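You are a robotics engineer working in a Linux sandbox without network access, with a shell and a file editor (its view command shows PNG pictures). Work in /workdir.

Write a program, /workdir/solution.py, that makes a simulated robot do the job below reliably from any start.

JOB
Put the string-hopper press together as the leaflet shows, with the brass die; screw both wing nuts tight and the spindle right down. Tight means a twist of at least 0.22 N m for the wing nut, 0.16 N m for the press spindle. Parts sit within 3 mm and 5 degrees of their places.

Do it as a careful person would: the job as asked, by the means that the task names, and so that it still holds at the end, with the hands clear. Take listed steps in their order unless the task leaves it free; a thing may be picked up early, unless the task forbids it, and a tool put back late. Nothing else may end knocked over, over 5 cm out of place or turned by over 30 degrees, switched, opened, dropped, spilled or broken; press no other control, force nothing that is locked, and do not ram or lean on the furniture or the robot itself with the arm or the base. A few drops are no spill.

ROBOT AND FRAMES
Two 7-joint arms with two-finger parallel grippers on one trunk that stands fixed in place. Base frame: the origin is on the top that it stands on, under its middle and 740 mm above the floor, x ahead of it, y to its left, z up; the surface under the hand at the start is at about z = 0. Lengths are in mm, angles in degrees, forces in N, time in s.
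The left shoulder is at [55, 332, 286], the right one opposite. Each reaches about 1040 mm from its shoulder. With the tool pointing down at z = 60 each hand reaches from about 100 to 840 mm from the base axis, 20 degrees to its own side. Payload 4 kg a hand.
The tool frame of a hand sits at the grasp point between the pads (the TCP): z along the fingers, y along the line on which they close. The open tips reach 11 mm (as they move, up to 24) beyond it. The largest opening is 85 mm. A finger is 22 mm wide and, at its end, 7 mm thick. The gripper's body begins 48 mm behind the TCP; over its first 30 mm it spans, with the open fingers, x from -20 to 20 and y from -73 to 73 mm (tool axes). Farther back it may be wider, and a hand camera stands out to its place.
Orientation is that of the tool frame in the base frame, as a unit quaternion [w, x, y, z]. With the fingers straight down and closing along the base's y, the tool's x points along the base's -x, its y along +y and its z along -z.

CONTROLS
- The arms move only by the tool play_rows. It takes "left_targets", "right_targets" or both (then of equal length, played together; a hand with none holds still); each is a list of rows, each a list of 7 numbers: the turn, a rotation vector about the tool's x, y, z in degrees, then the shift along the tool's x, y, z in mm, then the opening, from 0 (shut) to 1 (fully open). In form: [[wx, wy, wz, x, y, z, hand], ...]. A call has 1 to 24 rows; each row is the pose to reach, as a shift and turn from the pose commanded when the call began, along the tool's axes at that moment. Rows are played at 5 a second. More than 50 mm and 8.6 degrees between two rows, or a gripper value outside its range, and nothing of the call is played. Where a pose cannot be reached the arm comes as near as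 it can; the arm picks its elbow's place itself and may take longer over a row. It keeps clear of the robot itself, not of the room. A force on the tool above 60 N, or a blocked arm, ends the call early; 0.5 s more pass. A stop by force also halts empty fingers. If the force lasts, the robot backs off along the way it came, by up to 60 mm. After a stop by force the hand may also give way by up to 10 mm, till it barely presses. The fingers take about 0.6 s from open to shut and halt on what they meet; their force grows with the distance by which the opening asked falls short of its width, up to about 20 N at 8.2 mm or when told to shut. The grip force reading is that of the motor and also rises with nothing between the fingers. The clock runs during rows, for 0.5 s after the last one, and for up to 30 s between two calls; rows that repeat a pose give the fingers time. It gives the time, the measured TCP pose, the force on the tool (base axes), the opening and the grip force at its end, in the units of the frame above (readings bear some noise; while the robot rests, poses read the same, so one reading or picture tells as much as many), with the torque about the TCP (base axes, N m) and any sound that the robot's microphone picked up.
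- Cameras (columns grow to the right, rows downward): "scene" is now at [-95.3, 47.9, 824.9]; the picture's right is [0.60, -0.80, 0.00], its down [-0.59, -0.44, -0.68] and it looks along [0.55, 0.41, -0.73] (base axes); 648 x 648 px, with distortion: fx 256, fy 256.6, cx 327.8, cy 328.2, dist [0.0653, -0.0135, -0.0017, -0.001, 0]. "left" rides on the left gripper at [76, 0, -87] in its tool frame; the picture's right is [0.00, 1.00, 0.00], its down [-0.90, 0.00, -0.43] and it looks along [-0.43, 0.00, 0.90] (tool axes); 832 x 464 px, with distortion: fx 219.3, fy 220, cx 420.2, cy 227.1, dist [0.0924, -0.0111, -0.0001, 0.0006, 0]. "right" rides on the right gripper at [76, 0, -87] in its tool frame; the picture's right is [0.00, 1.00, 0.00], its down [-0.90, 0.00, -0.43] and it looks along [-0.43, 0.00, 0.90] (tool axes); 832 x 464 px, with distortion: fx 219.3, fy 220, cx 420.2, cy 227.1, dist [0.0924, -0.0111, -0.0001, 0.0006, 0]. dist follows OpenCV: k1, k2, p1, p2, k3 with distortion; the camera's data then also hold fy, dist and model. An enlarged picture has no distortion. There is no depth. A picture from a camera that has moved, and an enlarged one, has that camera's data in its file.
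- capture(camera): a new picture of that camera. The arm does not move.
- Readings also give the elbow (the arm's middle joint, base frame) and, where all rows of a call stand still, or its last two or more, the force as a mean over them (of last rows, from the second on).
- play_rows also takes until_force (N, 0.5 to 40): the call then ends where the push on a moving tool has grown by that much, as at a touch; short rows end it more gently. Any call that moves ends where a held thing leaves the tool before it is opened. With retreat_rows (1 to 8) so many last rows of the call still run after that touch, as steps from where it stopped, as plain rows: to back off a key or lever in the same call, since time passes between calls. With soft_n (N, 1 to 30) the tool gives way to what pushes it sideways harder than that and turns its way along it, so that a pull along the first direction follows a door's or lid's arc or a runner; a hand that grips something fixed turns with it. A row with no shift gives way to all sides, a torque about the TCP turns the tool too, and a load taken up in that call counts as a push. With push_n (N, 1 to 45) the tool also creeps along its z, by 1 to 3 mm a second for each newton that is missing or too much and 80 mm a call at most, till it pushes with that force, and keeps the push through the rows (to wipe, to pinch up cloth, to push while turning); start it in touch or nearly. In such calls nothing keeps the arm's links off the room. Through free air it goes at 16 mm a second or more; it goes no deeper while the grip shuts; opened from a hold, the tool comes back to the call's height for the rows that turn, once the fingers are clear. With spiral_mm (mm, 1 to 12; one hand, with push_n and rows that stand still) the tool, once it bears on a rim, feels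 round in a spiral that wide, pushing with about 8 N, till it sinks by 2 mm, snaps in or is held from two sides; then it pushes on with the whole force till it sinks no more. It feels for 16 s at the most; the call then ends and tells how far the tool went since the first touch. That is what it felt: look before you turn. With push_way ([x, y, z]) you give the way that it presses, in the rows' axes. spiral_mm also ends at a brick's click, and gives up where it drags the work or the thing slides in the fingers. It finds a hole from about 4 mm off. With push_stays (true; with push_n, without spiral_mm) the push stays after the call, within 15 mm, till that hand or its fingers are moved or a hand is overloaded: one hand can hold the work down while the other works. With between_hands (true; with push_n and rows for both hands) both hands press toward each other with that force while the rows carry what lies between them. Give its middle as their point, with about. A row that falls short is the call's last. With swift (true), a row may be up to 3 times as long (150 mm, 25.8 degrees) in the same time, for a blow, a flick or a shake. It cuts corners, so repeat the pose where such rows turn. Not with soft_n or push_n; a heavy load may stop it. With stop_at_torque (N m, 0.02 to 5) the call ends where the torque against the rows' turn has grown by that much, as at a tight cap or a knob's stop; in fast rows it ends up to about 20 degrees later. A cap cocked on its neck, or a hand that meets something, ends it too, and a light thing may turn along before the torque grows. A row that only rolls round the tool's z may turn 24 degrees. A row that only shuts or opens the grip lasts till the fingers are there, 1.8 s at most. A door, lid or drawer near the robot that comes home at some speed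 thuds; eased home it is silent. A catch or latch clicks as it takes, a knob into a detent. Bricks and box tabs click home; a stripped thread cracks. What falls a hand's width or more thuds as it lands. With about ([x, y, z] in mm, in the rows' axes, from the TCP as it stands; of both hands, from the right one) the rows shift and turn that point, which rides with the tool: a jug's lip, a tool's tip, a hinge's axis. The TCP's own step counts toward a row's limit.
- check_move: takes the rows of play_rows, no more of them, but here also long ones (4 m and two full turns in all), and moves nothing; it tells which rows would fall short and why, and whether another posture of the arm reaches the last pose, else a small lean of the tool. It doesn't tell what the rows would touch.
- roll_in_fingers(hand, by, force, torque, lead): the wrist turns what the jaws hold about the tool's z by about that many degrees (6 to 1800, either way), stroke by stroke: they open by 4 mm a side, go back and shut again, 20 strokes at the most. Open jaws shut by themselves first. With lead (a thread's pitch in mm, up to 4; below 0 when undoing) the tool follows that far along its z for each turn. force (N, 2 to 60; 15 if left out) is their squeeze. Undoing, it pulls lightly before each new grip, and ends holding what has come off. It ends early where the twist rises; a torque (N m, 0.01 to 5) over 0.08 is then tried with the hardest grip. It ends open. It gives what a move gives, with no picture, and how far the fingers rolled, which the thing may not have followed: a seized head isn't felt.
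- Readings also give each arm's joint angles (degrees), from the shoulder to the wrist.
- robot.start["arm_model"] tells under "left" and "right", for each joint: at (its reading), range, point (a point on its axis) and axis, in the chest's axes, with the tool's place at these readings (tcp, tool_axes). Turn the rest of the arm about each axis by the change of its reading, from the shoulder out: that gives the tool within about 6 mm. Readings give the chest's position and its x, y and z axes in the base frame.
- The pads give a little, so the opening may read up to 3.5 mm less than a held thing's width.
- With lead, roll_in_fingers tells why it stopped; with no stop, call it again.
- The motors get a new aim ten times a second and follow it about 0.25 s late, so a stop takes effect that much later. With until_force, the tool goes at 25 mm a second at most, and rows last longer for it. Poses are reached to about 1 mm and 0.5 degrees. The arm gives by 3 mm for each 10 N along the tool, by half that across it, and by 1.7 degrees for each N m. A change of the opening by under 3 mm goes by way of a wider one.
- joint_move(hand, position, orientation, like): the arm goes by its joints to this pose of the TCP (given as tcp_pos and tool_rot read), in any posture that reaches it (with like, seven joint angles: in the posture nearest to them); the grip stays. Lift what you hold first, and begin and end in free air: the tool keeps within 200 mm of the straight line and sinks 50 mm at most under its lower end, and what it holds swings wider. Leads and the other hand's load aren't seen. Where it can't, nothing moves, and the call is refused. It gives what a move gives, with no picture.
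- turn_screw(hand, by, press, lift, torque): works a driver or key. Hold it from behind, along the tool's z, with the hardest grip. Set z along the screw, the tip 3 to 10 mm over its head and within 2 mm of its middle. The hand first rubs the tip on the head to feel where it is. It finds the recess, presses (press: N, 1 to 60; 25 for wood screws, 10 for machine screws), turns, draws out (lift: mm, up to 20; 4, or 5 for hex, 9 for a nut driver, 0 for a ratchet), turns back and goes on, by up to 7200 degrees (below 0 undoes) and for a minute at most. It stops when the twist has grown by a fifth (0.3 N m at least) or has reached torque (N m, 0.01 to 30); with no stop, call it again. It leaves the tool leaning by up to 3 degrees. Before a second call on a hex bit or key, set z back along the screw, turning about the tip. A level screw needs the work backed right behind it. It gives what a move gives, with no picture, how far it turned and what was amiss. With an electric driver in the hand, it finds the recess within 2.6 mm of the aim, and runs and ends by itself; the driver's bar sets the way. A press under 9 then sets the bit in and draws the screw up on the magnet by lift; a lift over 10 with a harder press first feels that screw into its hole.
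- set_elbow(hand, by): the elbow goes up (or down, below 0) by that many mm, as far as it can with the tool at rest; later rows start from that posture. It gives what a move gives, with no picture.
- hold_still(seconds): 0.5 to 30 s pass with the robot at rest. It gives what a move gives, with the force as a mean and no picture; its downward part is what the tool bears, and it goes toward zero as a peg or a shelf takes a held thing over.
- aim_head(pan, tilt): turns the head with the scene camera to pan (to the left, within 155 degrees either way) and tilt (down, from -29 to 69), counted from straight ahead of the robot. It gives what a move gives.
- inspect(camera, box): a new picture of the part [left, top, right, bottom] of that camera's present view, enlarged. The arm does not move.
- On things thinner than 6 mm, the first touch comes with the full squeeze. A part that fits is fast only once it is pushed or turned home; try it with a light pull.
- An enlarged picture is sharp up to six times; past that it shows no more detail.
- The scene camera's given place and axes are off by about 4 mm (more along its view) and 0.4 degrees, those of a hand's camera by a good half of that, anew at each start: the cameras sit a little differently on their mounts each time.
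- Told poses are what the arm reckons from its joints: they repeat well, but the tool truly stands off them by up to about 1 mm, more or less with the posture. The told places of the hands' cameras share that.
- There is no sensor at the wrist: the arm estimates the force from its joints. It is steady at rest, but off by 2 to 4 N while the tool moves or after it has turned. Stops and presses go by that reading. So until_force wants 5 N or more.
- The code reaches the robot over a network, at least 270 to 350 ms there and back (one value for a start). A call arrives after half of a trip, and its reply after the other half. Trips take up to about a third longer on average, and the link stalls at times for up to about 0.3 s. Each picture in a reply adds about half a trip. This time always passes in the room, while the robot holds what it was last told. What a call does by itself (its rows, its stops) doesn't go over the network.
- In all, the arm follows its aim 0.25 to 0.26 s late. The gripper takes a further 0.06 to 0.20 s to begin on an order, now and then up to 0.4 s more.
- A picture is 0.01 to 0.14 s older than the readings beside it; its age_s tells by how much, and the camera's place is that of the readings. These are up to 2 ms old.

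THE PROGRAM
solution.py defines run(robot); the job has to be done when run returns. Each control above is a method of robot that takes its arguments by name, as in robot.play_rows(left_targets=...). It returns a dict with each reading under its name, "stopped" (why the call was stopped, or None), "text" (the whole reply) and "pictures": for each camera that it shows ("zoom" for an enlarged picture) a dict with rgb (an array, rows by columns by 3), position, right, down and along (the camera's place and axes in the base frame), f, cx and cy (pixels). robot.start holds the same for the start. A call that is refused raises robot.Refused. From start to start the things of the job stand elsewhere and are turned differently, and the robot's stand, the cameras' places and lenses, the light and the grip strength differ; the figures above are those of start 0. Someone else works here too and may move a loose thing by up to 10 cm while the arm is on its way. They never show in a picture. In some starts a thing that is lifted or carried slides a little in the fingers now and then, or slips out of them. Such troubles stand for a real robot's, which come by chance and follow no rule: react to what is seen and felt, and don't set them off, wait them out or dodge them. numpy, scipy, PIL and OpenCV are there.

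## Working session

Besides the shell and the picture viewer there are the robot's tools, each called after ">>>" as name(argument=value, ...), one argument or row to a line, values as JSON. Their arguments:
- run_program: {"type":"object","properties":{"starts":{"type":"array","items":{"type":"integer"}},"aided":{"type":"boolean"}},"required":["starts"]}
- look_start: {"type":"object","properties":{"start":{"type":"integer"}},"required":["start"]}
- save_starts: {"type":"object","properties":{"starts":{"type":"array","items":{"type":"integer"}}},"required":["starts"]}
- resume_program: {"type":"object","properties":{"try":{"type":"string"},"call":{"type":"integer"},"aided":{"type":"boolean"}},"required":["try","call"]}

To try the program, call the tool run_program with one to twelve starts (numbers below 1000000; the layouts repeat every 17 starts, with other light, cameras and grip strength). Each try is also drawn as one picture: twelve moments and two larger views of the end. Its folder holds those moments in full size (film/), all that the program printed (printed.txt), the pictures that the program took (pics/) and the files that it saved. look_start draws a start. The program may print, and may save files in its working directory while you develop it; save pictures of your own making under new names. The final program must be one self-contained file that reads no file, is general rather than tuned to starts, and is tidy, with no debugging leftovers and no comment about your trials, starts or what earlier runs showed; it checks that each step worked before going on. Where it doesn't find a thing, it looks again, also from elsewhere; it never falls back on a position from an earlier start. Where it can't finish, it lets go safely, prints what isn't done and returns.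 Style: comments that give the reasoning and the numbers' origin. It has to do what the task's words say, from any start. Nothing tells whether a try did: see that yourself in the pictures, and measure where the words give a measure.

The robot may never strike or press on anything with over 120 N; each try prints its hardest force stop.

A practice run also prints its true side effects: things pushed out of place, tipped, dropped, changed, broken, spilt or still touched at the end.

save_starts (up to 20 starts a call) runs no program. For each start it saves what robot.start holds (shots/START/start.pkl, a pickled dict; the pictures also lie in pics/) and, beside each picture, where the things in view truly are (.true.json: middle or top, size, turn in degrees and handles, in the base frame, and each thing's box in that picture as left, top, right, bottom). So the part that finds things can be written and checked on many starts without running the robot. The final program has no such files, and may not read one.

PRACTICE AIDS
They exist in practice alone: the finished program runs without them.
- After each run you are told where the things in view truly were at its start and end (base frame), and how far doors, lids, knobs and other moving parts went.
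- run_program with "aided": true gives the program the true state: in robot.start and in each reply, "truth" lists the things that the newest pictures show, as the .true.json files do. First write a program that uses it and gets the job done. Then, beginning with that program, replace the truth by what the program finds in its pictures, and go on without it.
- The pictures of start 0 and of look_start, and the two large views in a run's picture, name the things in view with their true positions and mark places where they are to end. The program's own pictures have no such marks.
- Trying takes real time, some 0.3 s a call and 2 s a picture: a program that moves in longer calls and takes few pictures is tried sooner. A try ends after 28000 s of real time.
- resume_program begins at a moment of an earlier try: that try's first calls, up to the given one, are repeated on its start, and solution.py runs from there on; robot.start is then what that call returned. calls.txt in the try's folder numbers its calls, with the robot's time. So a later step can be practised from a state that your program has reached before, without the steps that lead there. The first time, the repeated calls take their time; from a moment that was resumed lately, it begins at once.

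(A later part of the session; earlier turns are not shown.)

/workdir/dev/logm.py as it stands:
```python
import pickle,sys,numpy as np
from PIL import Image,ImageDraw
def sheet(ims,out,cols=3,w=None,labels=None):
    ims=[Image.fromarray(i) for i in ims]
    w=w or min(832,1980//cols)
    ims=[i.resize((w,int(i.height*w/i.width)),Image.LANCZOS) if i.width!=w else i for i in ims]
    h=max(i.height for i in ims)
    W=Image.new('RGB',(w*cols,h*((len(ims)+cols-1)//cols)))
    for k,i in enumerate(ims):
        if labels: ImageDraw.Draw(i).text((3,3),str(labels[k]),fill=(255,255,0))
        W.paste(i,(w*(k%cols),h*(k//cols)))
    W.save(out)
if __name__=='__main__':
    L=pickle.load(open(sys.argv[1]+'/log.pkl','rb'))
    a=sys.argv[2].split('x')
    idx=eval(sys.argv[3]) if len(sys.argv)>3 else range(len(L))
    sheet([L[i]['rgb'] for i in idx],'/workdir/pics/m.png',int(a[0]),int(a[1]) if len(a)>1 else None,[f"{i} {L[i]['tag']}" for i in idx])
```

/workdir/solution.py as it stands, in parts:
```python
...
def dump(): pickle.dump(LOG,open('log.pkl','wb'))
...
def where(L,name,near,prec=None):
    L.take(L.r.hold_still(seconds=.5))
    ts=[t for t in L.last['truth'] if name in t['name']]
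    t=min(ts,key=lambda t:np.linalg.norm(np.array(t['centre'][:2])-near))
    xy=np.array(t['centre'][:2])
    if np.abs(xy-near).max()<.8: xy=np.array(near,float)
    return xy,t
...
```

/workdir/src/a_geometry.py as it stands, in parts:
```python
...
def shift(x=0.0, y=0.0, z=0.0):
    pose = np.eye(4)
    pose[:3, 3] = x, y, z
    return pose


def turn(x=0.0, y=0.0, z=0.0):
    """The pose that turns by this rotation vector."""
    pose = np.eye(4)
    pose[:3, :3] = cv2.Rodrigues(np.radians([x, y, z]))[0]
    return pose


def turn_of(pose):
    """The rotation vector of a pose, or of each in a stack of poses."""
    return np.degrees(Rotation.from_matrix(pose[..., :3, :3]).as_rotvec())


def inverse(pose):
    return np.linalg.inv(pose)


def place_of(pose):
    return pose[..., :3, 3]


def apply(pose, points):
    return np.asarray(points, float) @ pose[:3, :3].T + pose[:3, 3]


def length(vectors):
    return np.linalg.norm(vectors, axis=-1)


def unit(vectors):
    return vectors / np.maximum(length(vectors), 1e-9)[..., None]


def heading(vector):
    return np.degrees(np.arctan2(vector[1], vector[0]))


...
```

View /workdir/pics/m1.png

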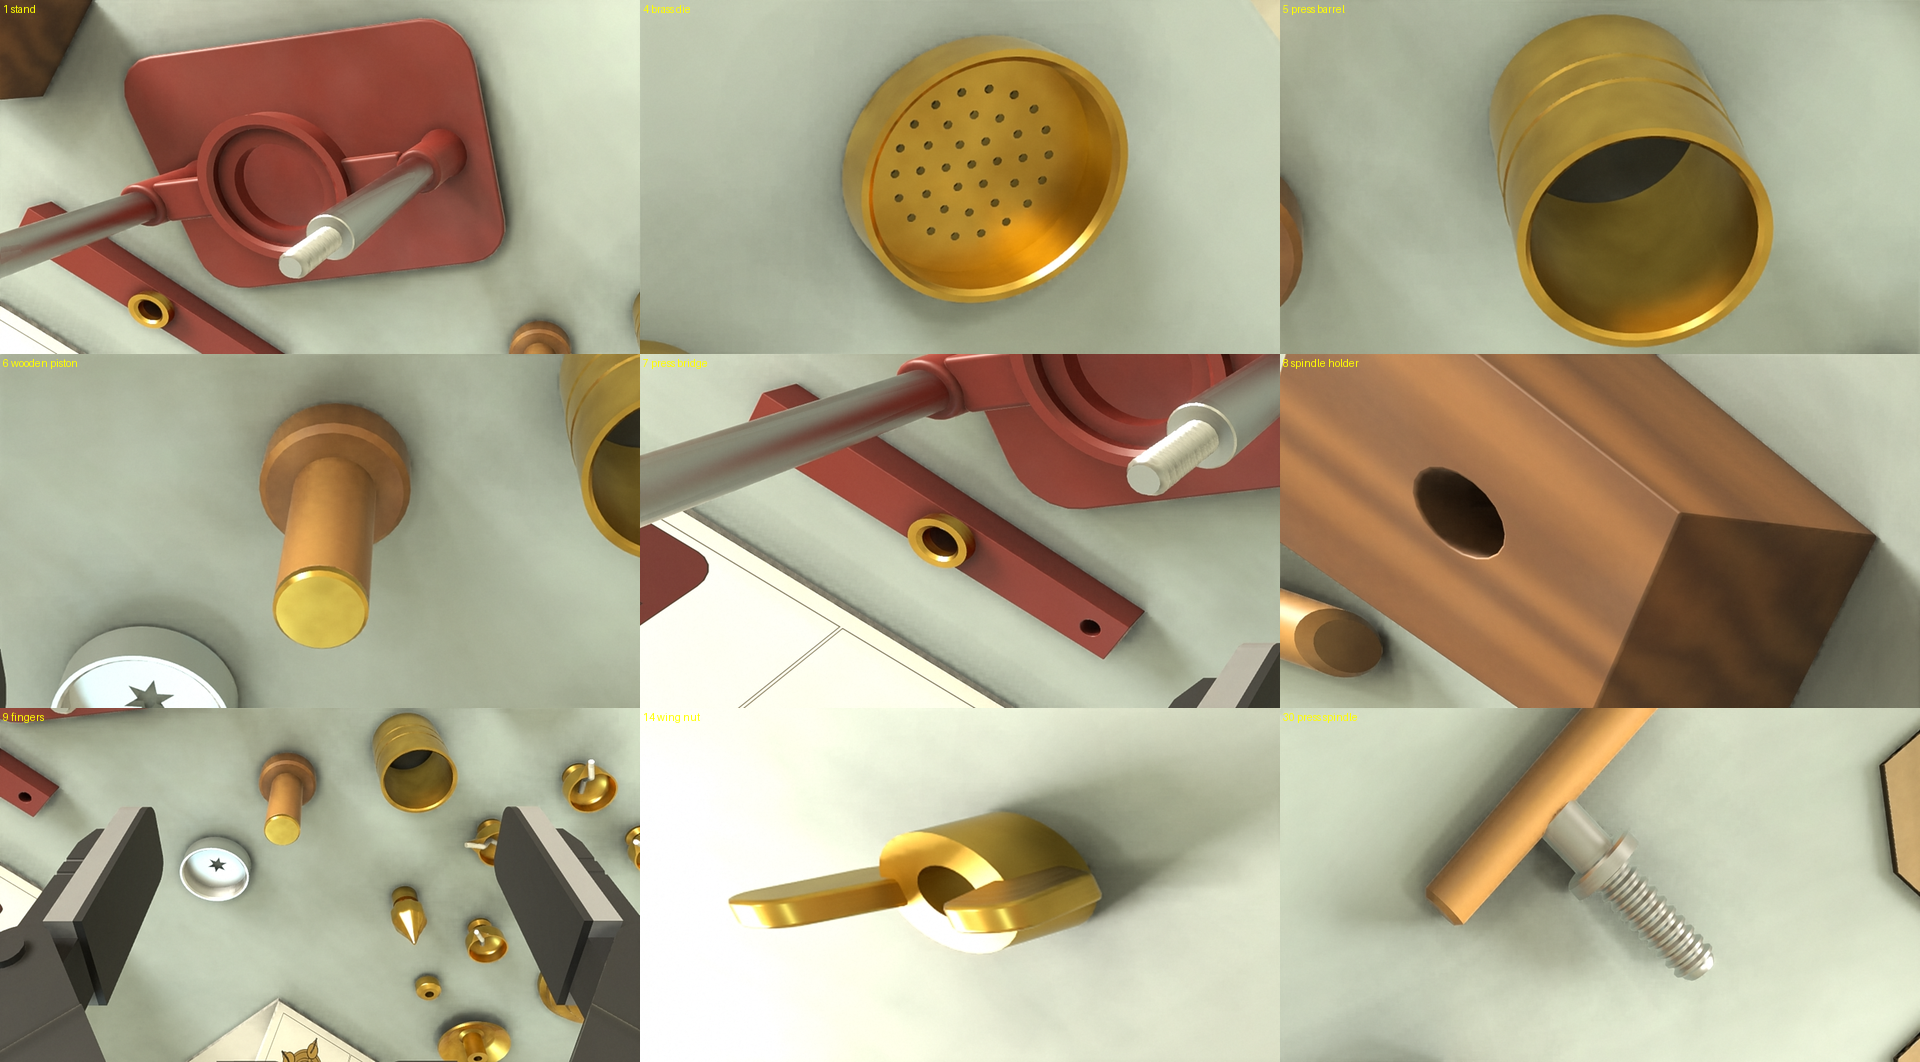

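View /workdir/pics/m.png

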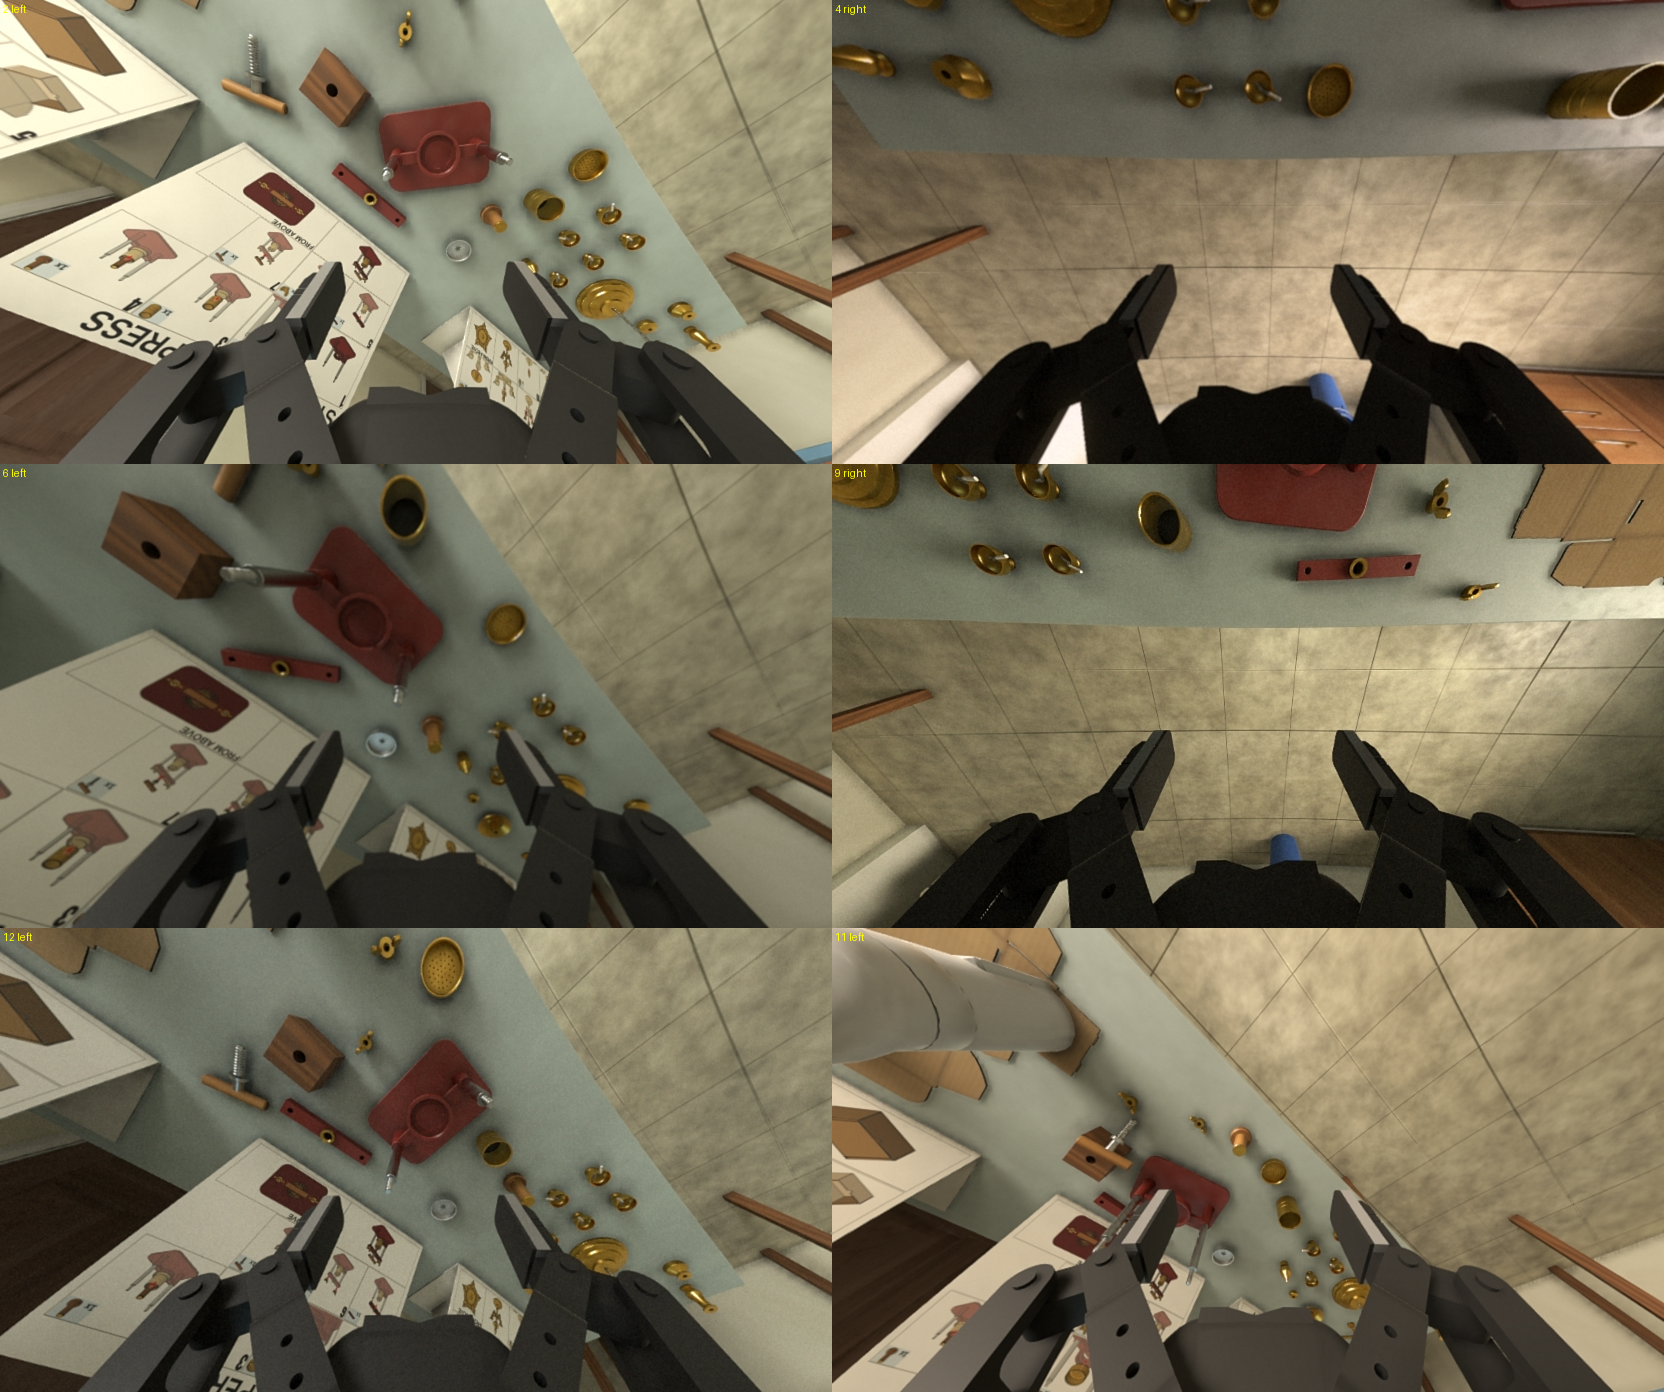

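```bash
cd /workdir; grep -rh -i -m3 "fall short\|would" runs/*/printed.txt | cut -c1-700 | head -12; cat runs/019_start19/calls.txt | tail -5 | cut -c1-300; python3 - <<'E'
import pickle,numpy as np
for s in (0,4):
    st=pickle.load(open(f'/workdir/shots/{s}/start.pkl','rb')); c=st['pictures']['scene']
    def hit(u,v,z):
        d=c['along']+c['right']*(u-c['cx'])/c['f']+c['down']*(v-c['cy'])/c['f']; return c['position']+d*(z-c['position'][2])/d[2]
    if s==0:
        for uv in [(395,250),(420,285)]: p=hit(*uv,-740); print(p,(p[0]-p[1])/2**.5)
E
```

```text
{'stopped': None, 'text': 'left hand would fall short: row 1 (row 1: joint 6, 7 at its end (1 is at the shoulder); short by 447.0 mm and 0.0 degrees; no clear posture reaches the last pose from here; it does with the tool turned by [9.0, -29.0, 0.0] degrees about the base axes)', 'left hand would fall short': 'row 1 (row 1: joint 6, 7 at its end (1 is at the shoulder); short by 447.0 mm and 0.0 degrees; no clear posture reaches the last pose from here; it does with the tool turned by [9.0, -29.0, 0.0] degrees about the base axes)', 'truth': [{'name': 'press stand', 'centre': [407.0, 489.0, 97.0], 'size': [200.0, 140.0, 194.0], 'yaw': -83.0, 'tilt': 0, 'foot_top_z': [0.0, 194.0]}, {'name': 'b
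291 585.0 s play_rows
292 586.4 s play_rows
293 588.5 s play_rows
294 590.1 s play_rows
295 590.5 s inspect
[2538.03701057 1023.61989566 -740.        ] 1070.8546114940334
[2084.7134731   526.90048918 -740.        ] 1101.5401247445684
```

```bash
cd /workdir; python3 - <<'E'
import sys; sys.path.insert(0,'/workdir/dev')
from logm import sheet
import pickle
ims=[];lab=[]
for s in [2,3,4,5,6,8,9,10,11,12,13,15]:
    st=pickle.load(open(f'/workdir/shots/{s}/start.pkl','rb')); ims.append(st['pictures']['scene']['rgb']); lab.append(f'{s}')
sheet(ims,'/workdir/pics/m.png',4,480,lab)
E
```

```text
(no output)
```

View /workdir/pics/m.png

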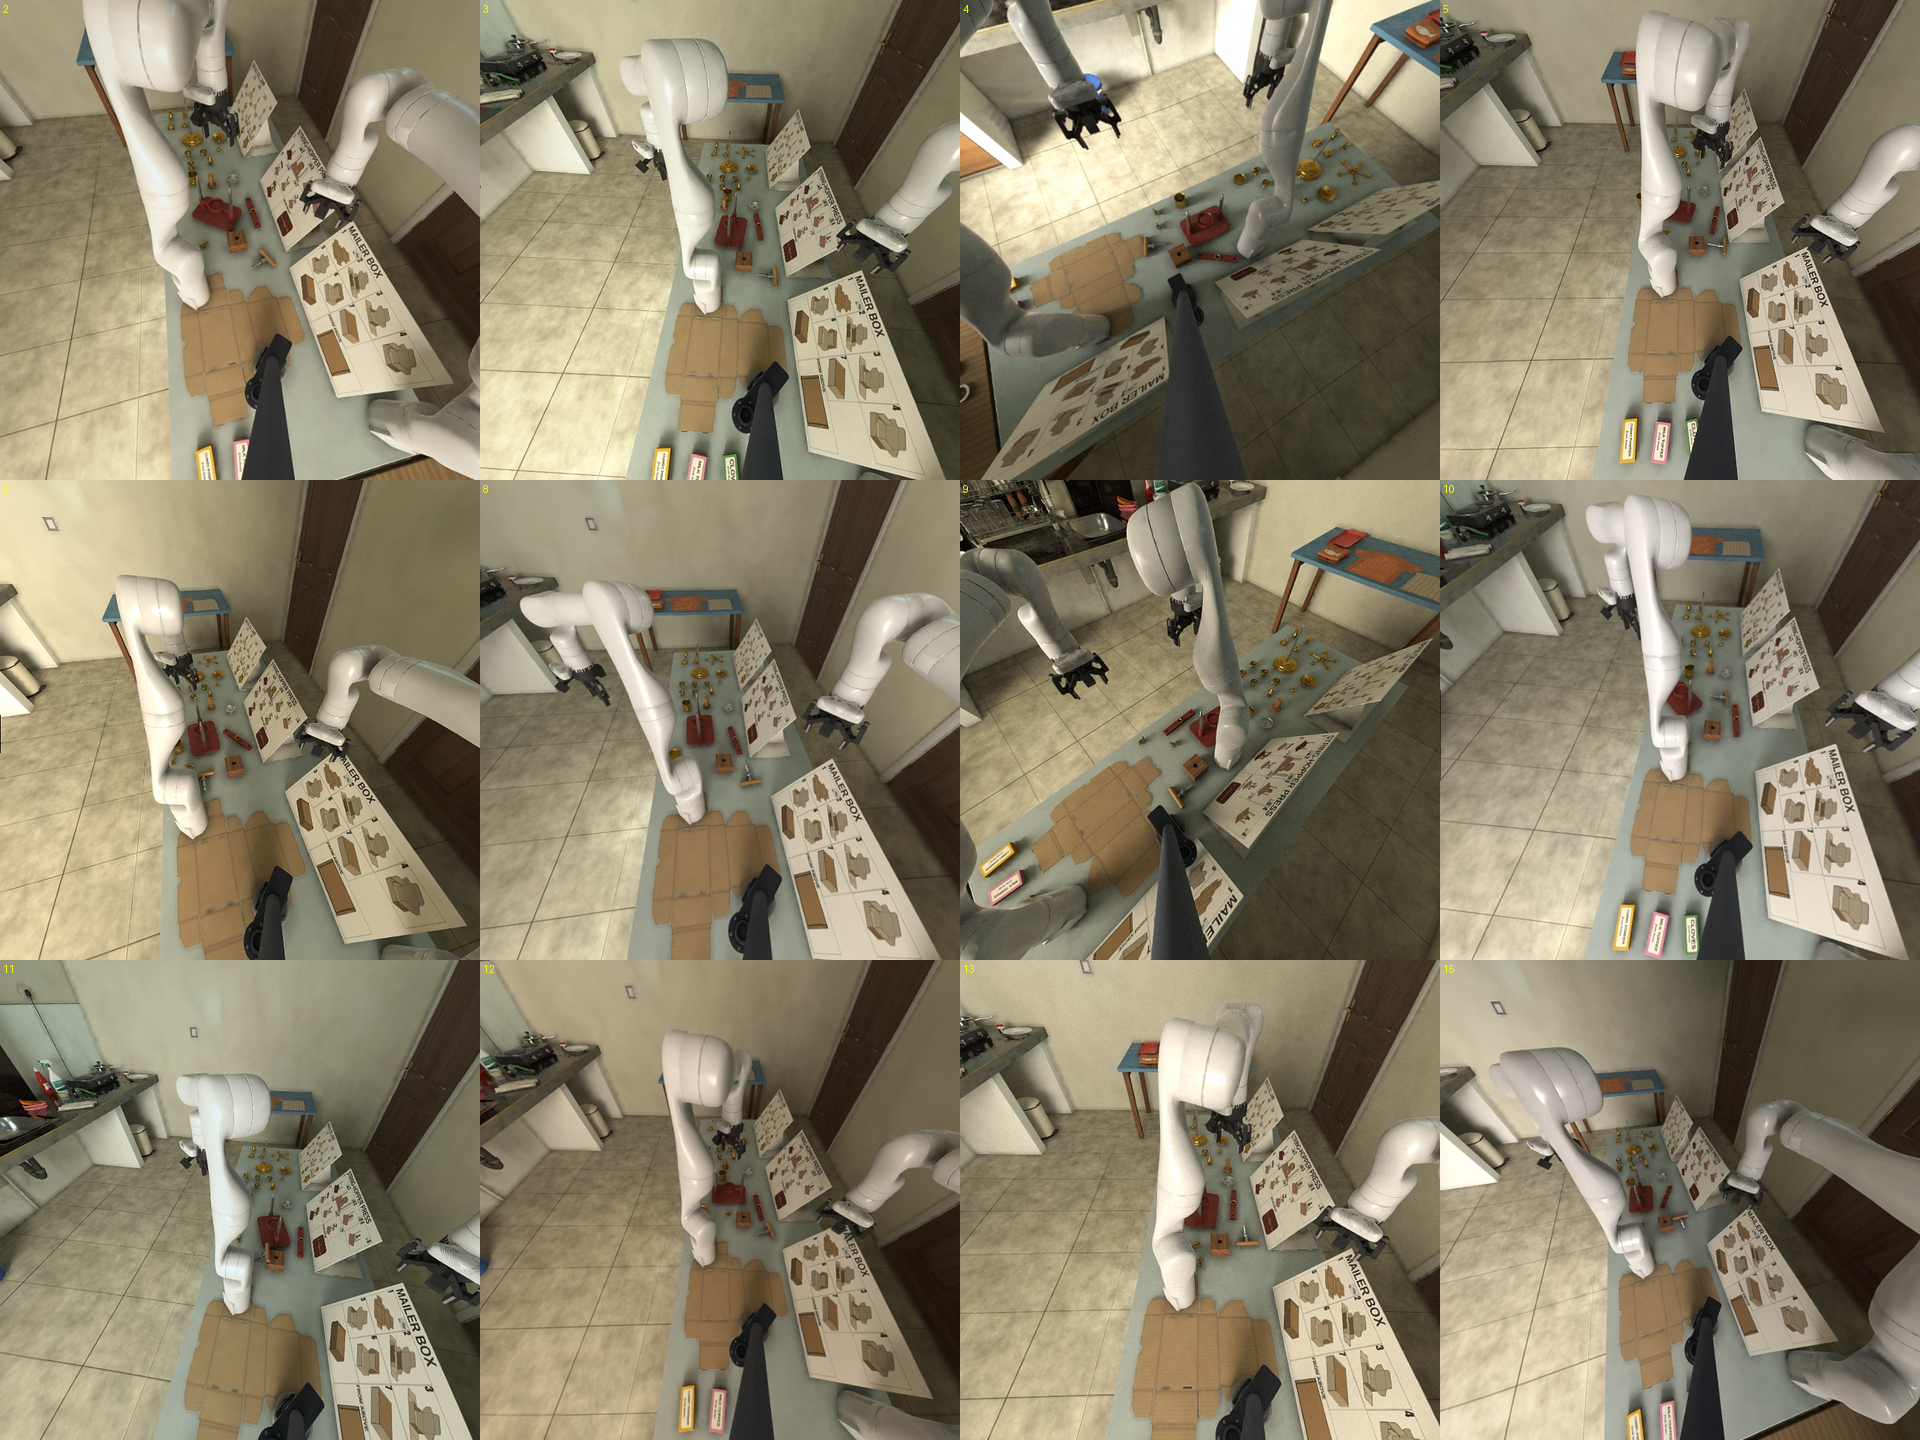

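```bash
cd /workdir; cat > src/f_arm.py <<'E'
# ---------------------------------------------------------------------------------------------
# One arm: what it can reach, and its moves.
# ---------------------------------------------------------------------------------------------

UPPER_ARM, FOREARM, WRIST_TO_TCP = 420.8, 314.3, 310.0  # from the joints in the arm model
FULLY_OPEN = 85.0
ROWS_A_CALL = 24


class Trouble(Exception):
    """A step did not go as it should; the text says how."""


def stepped(start, poses, mm, degrees):
    """The way from start through the poses, cut into steps no longer than mm and degrees."""
    steps = []
    for a, b in zip([start, *poses], poses):
        way, rotation = place_of(inverse(a) @ b), turn_of(inverse(a) @ b)
        count = max(1, int(np.ceil(max(length(way) / mm, length(rotation) / degrees) - 0.02)))
        steps += [a @ shift(*way * share) @ turn(*rotation * share)
                  for share in np.arange(1, count + 1) / count]
    return steps


def as_rows(start, poses, opening):
    moves = inverse(start) @ np.array(poses)
    hand = np.full((len(moves), 1), np.clip(opening / FULLY_OPEN, 0, 1))
    return np.hstack([turn_of(moves), place_of(moves), hand]).tolist()


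class Arm:
    def __init__(self, robot, side):
        self.robot, self.side = robot, side
        joints = np.array(robot.start["arm_model"][side]["point"]) + robot.start["chest position"]
        self.shoulder = np.array([*joints[0, :2], joints[1, 2]])
        self.note(robot.start)
        self.opening = min(self.width, FULLY_OPEN)

    def note(self, reply):
        def reading(name):
            return np.array(reply[f"{self.side}_{name}"], float)

        self.pose = shift(*reading("tcp_pos"))
        self.pose[:3, :3] = Rotation.from_quat(np.roll(reading("tool_rot"), -1)).as_matrix()
        self.force, self.torque = reading("ft_force"), reading("torque")
        self.width = float(reading("width"))
        self.joints = reading("joint angles")
        self.joints[::2] *= 1 if self.side == "left" else -1  # the right arm counts these backwards
        return reply

    def postures(self, poses):
        """For each pose, with the elbow straight up: the arm's heading, the bends of shoulder and
        elbow, and the wrist's roll, bend and roll."""
        wrist = place_of(poses) - WRIST_TO_TCP * poses[..., :3, 2] - self.shoulder
        span, bearing = length(wrist), np.arctan2(wrist[..., 1], wrist[..., 0])
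        elbow = np.arccos(np.clip((span ** 2 - UPPER_ARM ** 2 - FOREARM ** 2)
                                  / (2 * UPPER_ARM * FOREARM), -1, 1))
        shoulder = np.arccos(wrist[..., 2] / span) - np.arctan2(
            FOREARM * np.sin(elbow), UPPER_ARM + FOREARM * np.cos(elbow))
        out = np.stack([np.cos(bearing), np.sin(bearing), 0 * bearing], -1)
        slope = (shoulder + elbow)[..., None]
        forearm = np.stack([out * np.cos(slope) - Z * np.sin(slope), np.cross(Z, out),
                            out * np.sin(slope) + Z * np.cos(slope)], -2)
        m = forearm @ poses[..., :3, :3]
        bent = np.where(m[..., 0, 2] < -0.5 * np.abs(m[..., 1, 2]), -1, 1)  # rather than roll > 115
        return np.degrees(np.stack([
            bearing, shoulder, elbow, np.arctan2(bent * m[..., 1, 2], bent * m[..., 0, 2]),
            bent * np.arccos(np.clip(m[..., 2, 2], -1, 1)),
            np.arctan2(-bent * m[..., 2, 1], bent * m[..., 2, 0])], -1))

    def pose_in(self, posture):
        bearing, shoulder, elbow, roll, bend, tool_roll = posture
        return (shift(*self.shoulder) @ turn(z=bearing) @ turn(y=shoulder) @ shift(z=UPPER_ARM)
                @ turn(y=elbow) @ shift(z=FOREARM) @ turn(z=roll) @ turn(y=bend)
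                @ turn(z=tool_roll + 180) @ shift(z=WRIST_TO_TCP))

    def strain(self, poses):
        """0 for a pose that comes easy, a few units near a joint's end, infinite out of reach."""
        angles = self.postures(poses)
        # Some degrees inside the joints' ranges, since the arm picks its elbow's place itself.
        spare = np.minimum(angles - [-150, -60, 14, -160, -60, -165],
                           [150, 115, 142, 160, 112, 165] - angles)
        near_ends = np.sum(np.clip(1 - spare / [20, 20, 10, 30, 15, 40], 0, 1) ** 2, -1)
        straight_wrist = np.clip(1 - angles[..., 4] / 25, 0, 1)  # where its two rolls race
        return np.where(spare.min(-1) < 0, np.inf, near_ends + 2 * straight_wrist)

    def over(self, point, height, nearest=260, farthest=590):
        """The easiest upright pose over a point, or as near to over it as the arm gets up there."""
        out = np.asarray(point)[:2] - self.shoulder[:2]
        place = self.shoulder[:2] + unit(out) * np.clip(length(out), nearest, farthest)
        return shift(*place, height) @ turn(z=heading(out)) @ turn(x=180)

    def between(self, start, goal):
        """Poses from start to goal with each joint turning evenly, so that none meets its end."""
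        a, b = self.postures(np.array([start, goal]))
        poses = np.array([self.pose_in(a + (b - a) * share) for share in np.linspace(0, 1, 9)])
        moves = inverse(poses[:-1]) @ poses[1:]
        count = int(8 * max(length(place_of(moves)).max() / 30, length(turn_of(moves)).max() / 7.5))
        return np.array([self.pose_in(a + (b - a) * s) for s in np.linspace(0, 1, count + 2)])

    def can_follow(self, poses):
        """Asks the robot whether it would get through these poses from where it is."""
        some = [poses[int(i)] for i in np.linspace(0, len(poses) - 1, min(len(poses), ROWS_A_CALL))]
        rows = as_rows(self.pose, some, self.opening)
        return "fall short" not in self.robot.check_move(**{self.side + "_targets": rows})["text"]

    def move(self, poses, mm=40.0, degrees=8.0, opening=None, **stops):
        """Goes through the poses at so many mm and degrees a row; returns why it stopped, if so."""
        self.opening = self.opening if opening is None else opening
        start, steps = self.pose, stepped(self.pose, poses, mm, degrees)
        for some in np.array_split(steps, -(-len(steps) // ROWS_A_CALL)):
            rows = as_rows(start, some, self.opening)
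            reply = self.note(self.robot.play_rows(**{self.side + "_targets": rows}, **stops))
            if reply["stopped"]:
                return reply["stopped"]
            start = some[-1]
        return None

    def go(self, poses, **how):
        """A move that has to get to its end."""
        stopped = self.move(poses, **how)
        miss = inverse(poses[-1]) @ self.pose
        if stopped or length(place_of(miss)) > 5 or length(turn_of(miss)) > 3:
            raise Trouble(stopped or "the arm fell short of its pose")

    def grip(self, opening):
        self.move([self.pose], opening=opening)  # such a row lasts till the fingers are there


E
cat > dev/collect.py <<'E'
import pickle, time
def rough_stand(robot):
    c=robot.start['pictures']['scene']
    x,y=np.meshgrid(np.arange(0,900,5.),np.arange(-1000,1000,5.))
    uv=project(c,np.stack([x,y,0*x+15],-1).reshape(-1,3)).reshape(*x.shape,2).astype(np.float32)
    t=np.log(cv2.remap(c['rgb'],uv[...,0],uv[...,1],cv2.INTER_LINEAR)+4.)
    red=((t[...,0]-t[...,1]>.5)&(t[...,1]-t[...,2]<.55*(t[...,0]-t[...,1]))).astype(np.float32)
    k=cv2.GaussianBlur(red,(0,0),14).argmax()
    return np.array([x.flat[k],y.flat[k]])
def project(c,P):
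    P=np.atleast_2d(np.asarray(P,float))-c['position']
    z=np.maximum(P@c['along'],1); x=P@c['right']/z; y=P@c['down']/z
    if 'dist' in c:
        k1,k2,p1,p2,k3=c['dist']; r2=np.minimum(x*x+y*y,4); k=1+k1*r2+k2*r2*r2
        x,y=x*k,y*k
    return np.c_[c['f']*x+c['cx'],c.get('fy',c['f'])*y+c['cy']]
def run(robot):
    LOG=[]; t0=time.time(); print('began',time.strftime('%X'))
    def keep(r,tag):
        c=dict(list(r['pictures'].values())[0]); c.update(tag=tag,p=arm.pose[:3,3].copy(),R=arm.pose[:3,:3].copy(),q=arm.joints.copy(),width=arm.width,side=arm.side,truth=r.get('truth'),stop=k)
        LOG.append(c); return c
    centre=rough_stand(robot)
    arm,idle=sorted((Arm(robot,s) for s in ('left','right')),key=lambda a:length(a.shoulder[:2]-centre))
    def fly(a,goal):
        up=a.pose.copy(); up[2,3]=goal[2,3]
        way=a.between(up,goal); ok=a.can_follow(way); a.go(way)
        print(ok,np.round(a.joints),np.round(a.postures(a.pose)))
    try:
        fly(idle,idle.over(idle.shoulder+[300,0,0],420))
        out=unit(centre-arm.shoulder[:2]); h=heading(out)
        stops=[arm.over(centre+230*np.array([np.cos(a),np.sin(a)]),360) for a in np.radians(h+np.array([45,135,-135,-45]))]
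        things={}
        for k,s in enumerate(stops):
            fly(arm,s); c=keep(robot.capture(camera=arm.side),'wide')
            if k%2==0: keep(robot.inspect(camera=arm.side,box=[265,230,575,370]),'fingers')
            for t in c['truth'] or []:
                if not any(n in t['name'] for n in ('press','die','piston','nut')) or 'size' not in t: continue
                P=np.array(t['centre']); order=np.argsort([length(apply(q,[-20,0,0])[:2]-P[:2]) for q in stops])
                if k not in order[:2]: continue
                uv=project(c,P)[0]; r=(max(t['size'])/2+25)*c['f']/((P-c['position'])@c['along'])
                box=[max(0,int(uv[0]-r)),max(0,int(uv[1]-r)),min(832,int(uv[0]+r)),min(464,int(uv[1]+r))]
                if box[2]-box[0]>20 and box[3]-box[1]>20: keep(robot.inspect(camera=arm.side,box=box),t['name'])['thing']=t
            arm.go([s@shift(y=40)]); keep(robot.capture(camera=arm.side),'wide y')
            arm.go([s@shift(x=-40)]); keep(robot.capture(camera=arm.side),'wide x')
    finally:
        pickle.dump(LOG,open('log.pkl','wb'))
    print('centre',centre,len(LOG),'pictures',round(time.time()-t0),'s real')
E
cat src/a_geometry.py src/f_arm.py dev/collect.py > solution.py
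python3 - <<'E'
import pickle,json,types
exec(open('/workdir/solution.py').read())
np.set_printoptions(precision=1,suppress=True,linewidth=200)
for s in [0,2,3,4,5,6,8,9,10,11,12,13,15,17,19,21,26,28,38,45]:
    st=pickle.load(open(f'/workdir/shots/{s}/start.pkl','rb')); r=types.SimpleNamespace(start=st)
    tr=[e['centre'] for c in ('scene','left','right') for e in json.load(open(f'/workdir/shots/{s}/pics/000_{c}.true.json'))['things'] if e['name']=='press stand']
    a=Arm(r,'left'); b=Arm(r,'right')
    print(s,rough_stand(r),tr[:1],a.postures(a.pose),a.joints,b.postures(b.pose)[5],b.joints[6],np.abs(a.pose_in(a.postures(a.pose))-a.pose).max().round(5))
E
```

```text
0 [360. 545.] [[366.0, 555.0, 97.0]] [  72.     5.4   93.    -0.    81.8 -108.1] [ -64.2    5.1    9.    93.4   -0.8   81.6 -106.9] -127.5096056282125 -128.1 0.0
2 [400. 495.] [[407.0, 489.0, 97.0]] [  19.6   10.5   83.2   -0.1   86.2 -160.5] [   1.    10.6   26.1   84.    -4.8   86.4 -155.1] -128.01949472858033 -133.8 0.0
3 [375. 540.] [[373.0, 537.0, 97.0]] [  72.     5.8   96.4    0.    77.8 -108. ] [ -43.1    5.7   32.7   97.4   -3.2   77.8 -103.7] -129.54014906959526 -129.9 0.0
4 [ 220. -220.] [[235.0, -215.0, 97.0]] [-39.6  29.2  55.8   0.   94.9 140.4] [ 32.   30.2 -15.1  55.5   7.6  95.1 135.5] 148.6831270435137 136.9 0.0
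5 [395. 550.] [[377.0, 602.0, 97.0]] [  17.9   11.5   86.9    0.    81.6 -162.1] [   8.1   12.1   33.3   88.    -6.7   81.9 -154.5] -132.7963978409998 -132.5 0.0
6 [385. 545.] [[388.0, 551.0, 97.0]] [  39.3   22.7   83.1    0.    74.2 -140.7] [ -27.7   22.9   17.6   83.7   -7.    74.5 -134.2] -130.08102944840044 -130.7 0.0
8 [370. 590.] [[367.0, 595.0, 97.0]] [ 88.4  23.5  78.9   0.   77.6 -91.6] [-68.8  24.8  30.9  79.8 -12.7  78.8 -80.1] -127.95566364124375 -129.2 0.0
9 [ 215. -360.] [[197.0, -400.0, 97.0]] [-46.6  37.5  54.1  -0.1  88.5 133.4] [ 47.6  37.5   2.6  54.3  -1.7  88.3 134.4] 160.40162444689864 139.3 0.0
10 [300. 585.] [[300.0, 600.0, 97.0]] [  71.9   23.1   77.1    0.    79.8 -108. ] [-54.1  24.1  28.2  78.  -11.3  80.7 -97.9] -131.92047881410977 -132.2 0.0
11 [385. 490.] [[398.0, 497.0, 97.0]] [  71.9    5.4   93.9    0.    80.7 -108. ] [ -40.7    5.4   35.1   94.9   -3.1   80.7 -103.7] -133.76716454070876 -134.7 0.0
12 [400. 520.] [[402.0, 511.0, 97.0]] [  27.     8.2   95.7   -0.1   76.2 -153.1] [  -2.     8.2   29.5   96.7   -4.2   76.3 -147.8] -133.43088658801508 -127.8 0.0
13 [380. 510.] [[372.0, 546.0, 97.0]] [  20.9    9.6   84.8   -0.    85.4 -159.1] [  17.4   11.4   48.4   86.1   -8.6   86.2 -149. ] -129.51916642424425 -130.0 0.0
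15 [370. 580.] [[368.0, 592.0, 97.0]] [  71.9    5.6   95.5    0.    78.9 -108. ] [ -44.     5.5   31.6   96.4   -2.9   79.  -104. ] -128.0232052622037 -128.7 0.0
17 [350. 555.] [[366.0, 555.0, 97.0]] [  72.     3.9   93.7    0.    82.4 -108. ] [ -79.7    4.1   -8.    93.6    0.5   82.3 -108.4] -133.21322946871854 -133.3 0.0
19 [410. 475.] [[407.0, 489.0, 97.0]] [  23.7    9.6   95.1    0.    75.2 -156.3] [  18.4   12.1   52.3   96.5   -9.9   76.2 -144.3] -132.21336907940838 -132.4 0.0
21 [ 225. -205.] [[235.0, -215.0, 97.0]] [-43.2  33.9  47.5   0.   98.6 136.8] [ 44.3  33.8   2.9  47.7  -1.6  98.5 137.9] 142.8479790873841 137.1 0.0
26 [ 220. -365.] [[197.0, -400.0, 97.0]] [-44.4  35.6  44.5   0.   99.9 135.6] [ 44.8  35.5   1.5  44.8  -0.9  99.7 136.2] 155.12965979709898 136.8 0.0
28 [390. 480.] [[398.0, 497.0, 97.0]] [  71.9   23.5   79.     0.    77.5 -108. ] [-52.1  24.9  31.2  79.9 -12.8  78.6 -96.5] -127.61131509698832 -128.3 0.0
38 [ 225. -210.] [[235.0, -215.0, 97.0]] [-44.4  35.7  44.4   0.   99.8 135.6] [ 45.8  35.7   3.6  44.6  -2.1  99.9 136.8] 154.89707101566248 151.1 0.0
45 [390. 495.] [[398.0, 497.0, 97.0]] [  72.1   23.7   81.2    0.    75.1 -107.9] [ -72.9   23.8   -1.    81.2    0.4   75.  -108. ] -128.3195366040242 -128.8 0.0
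```

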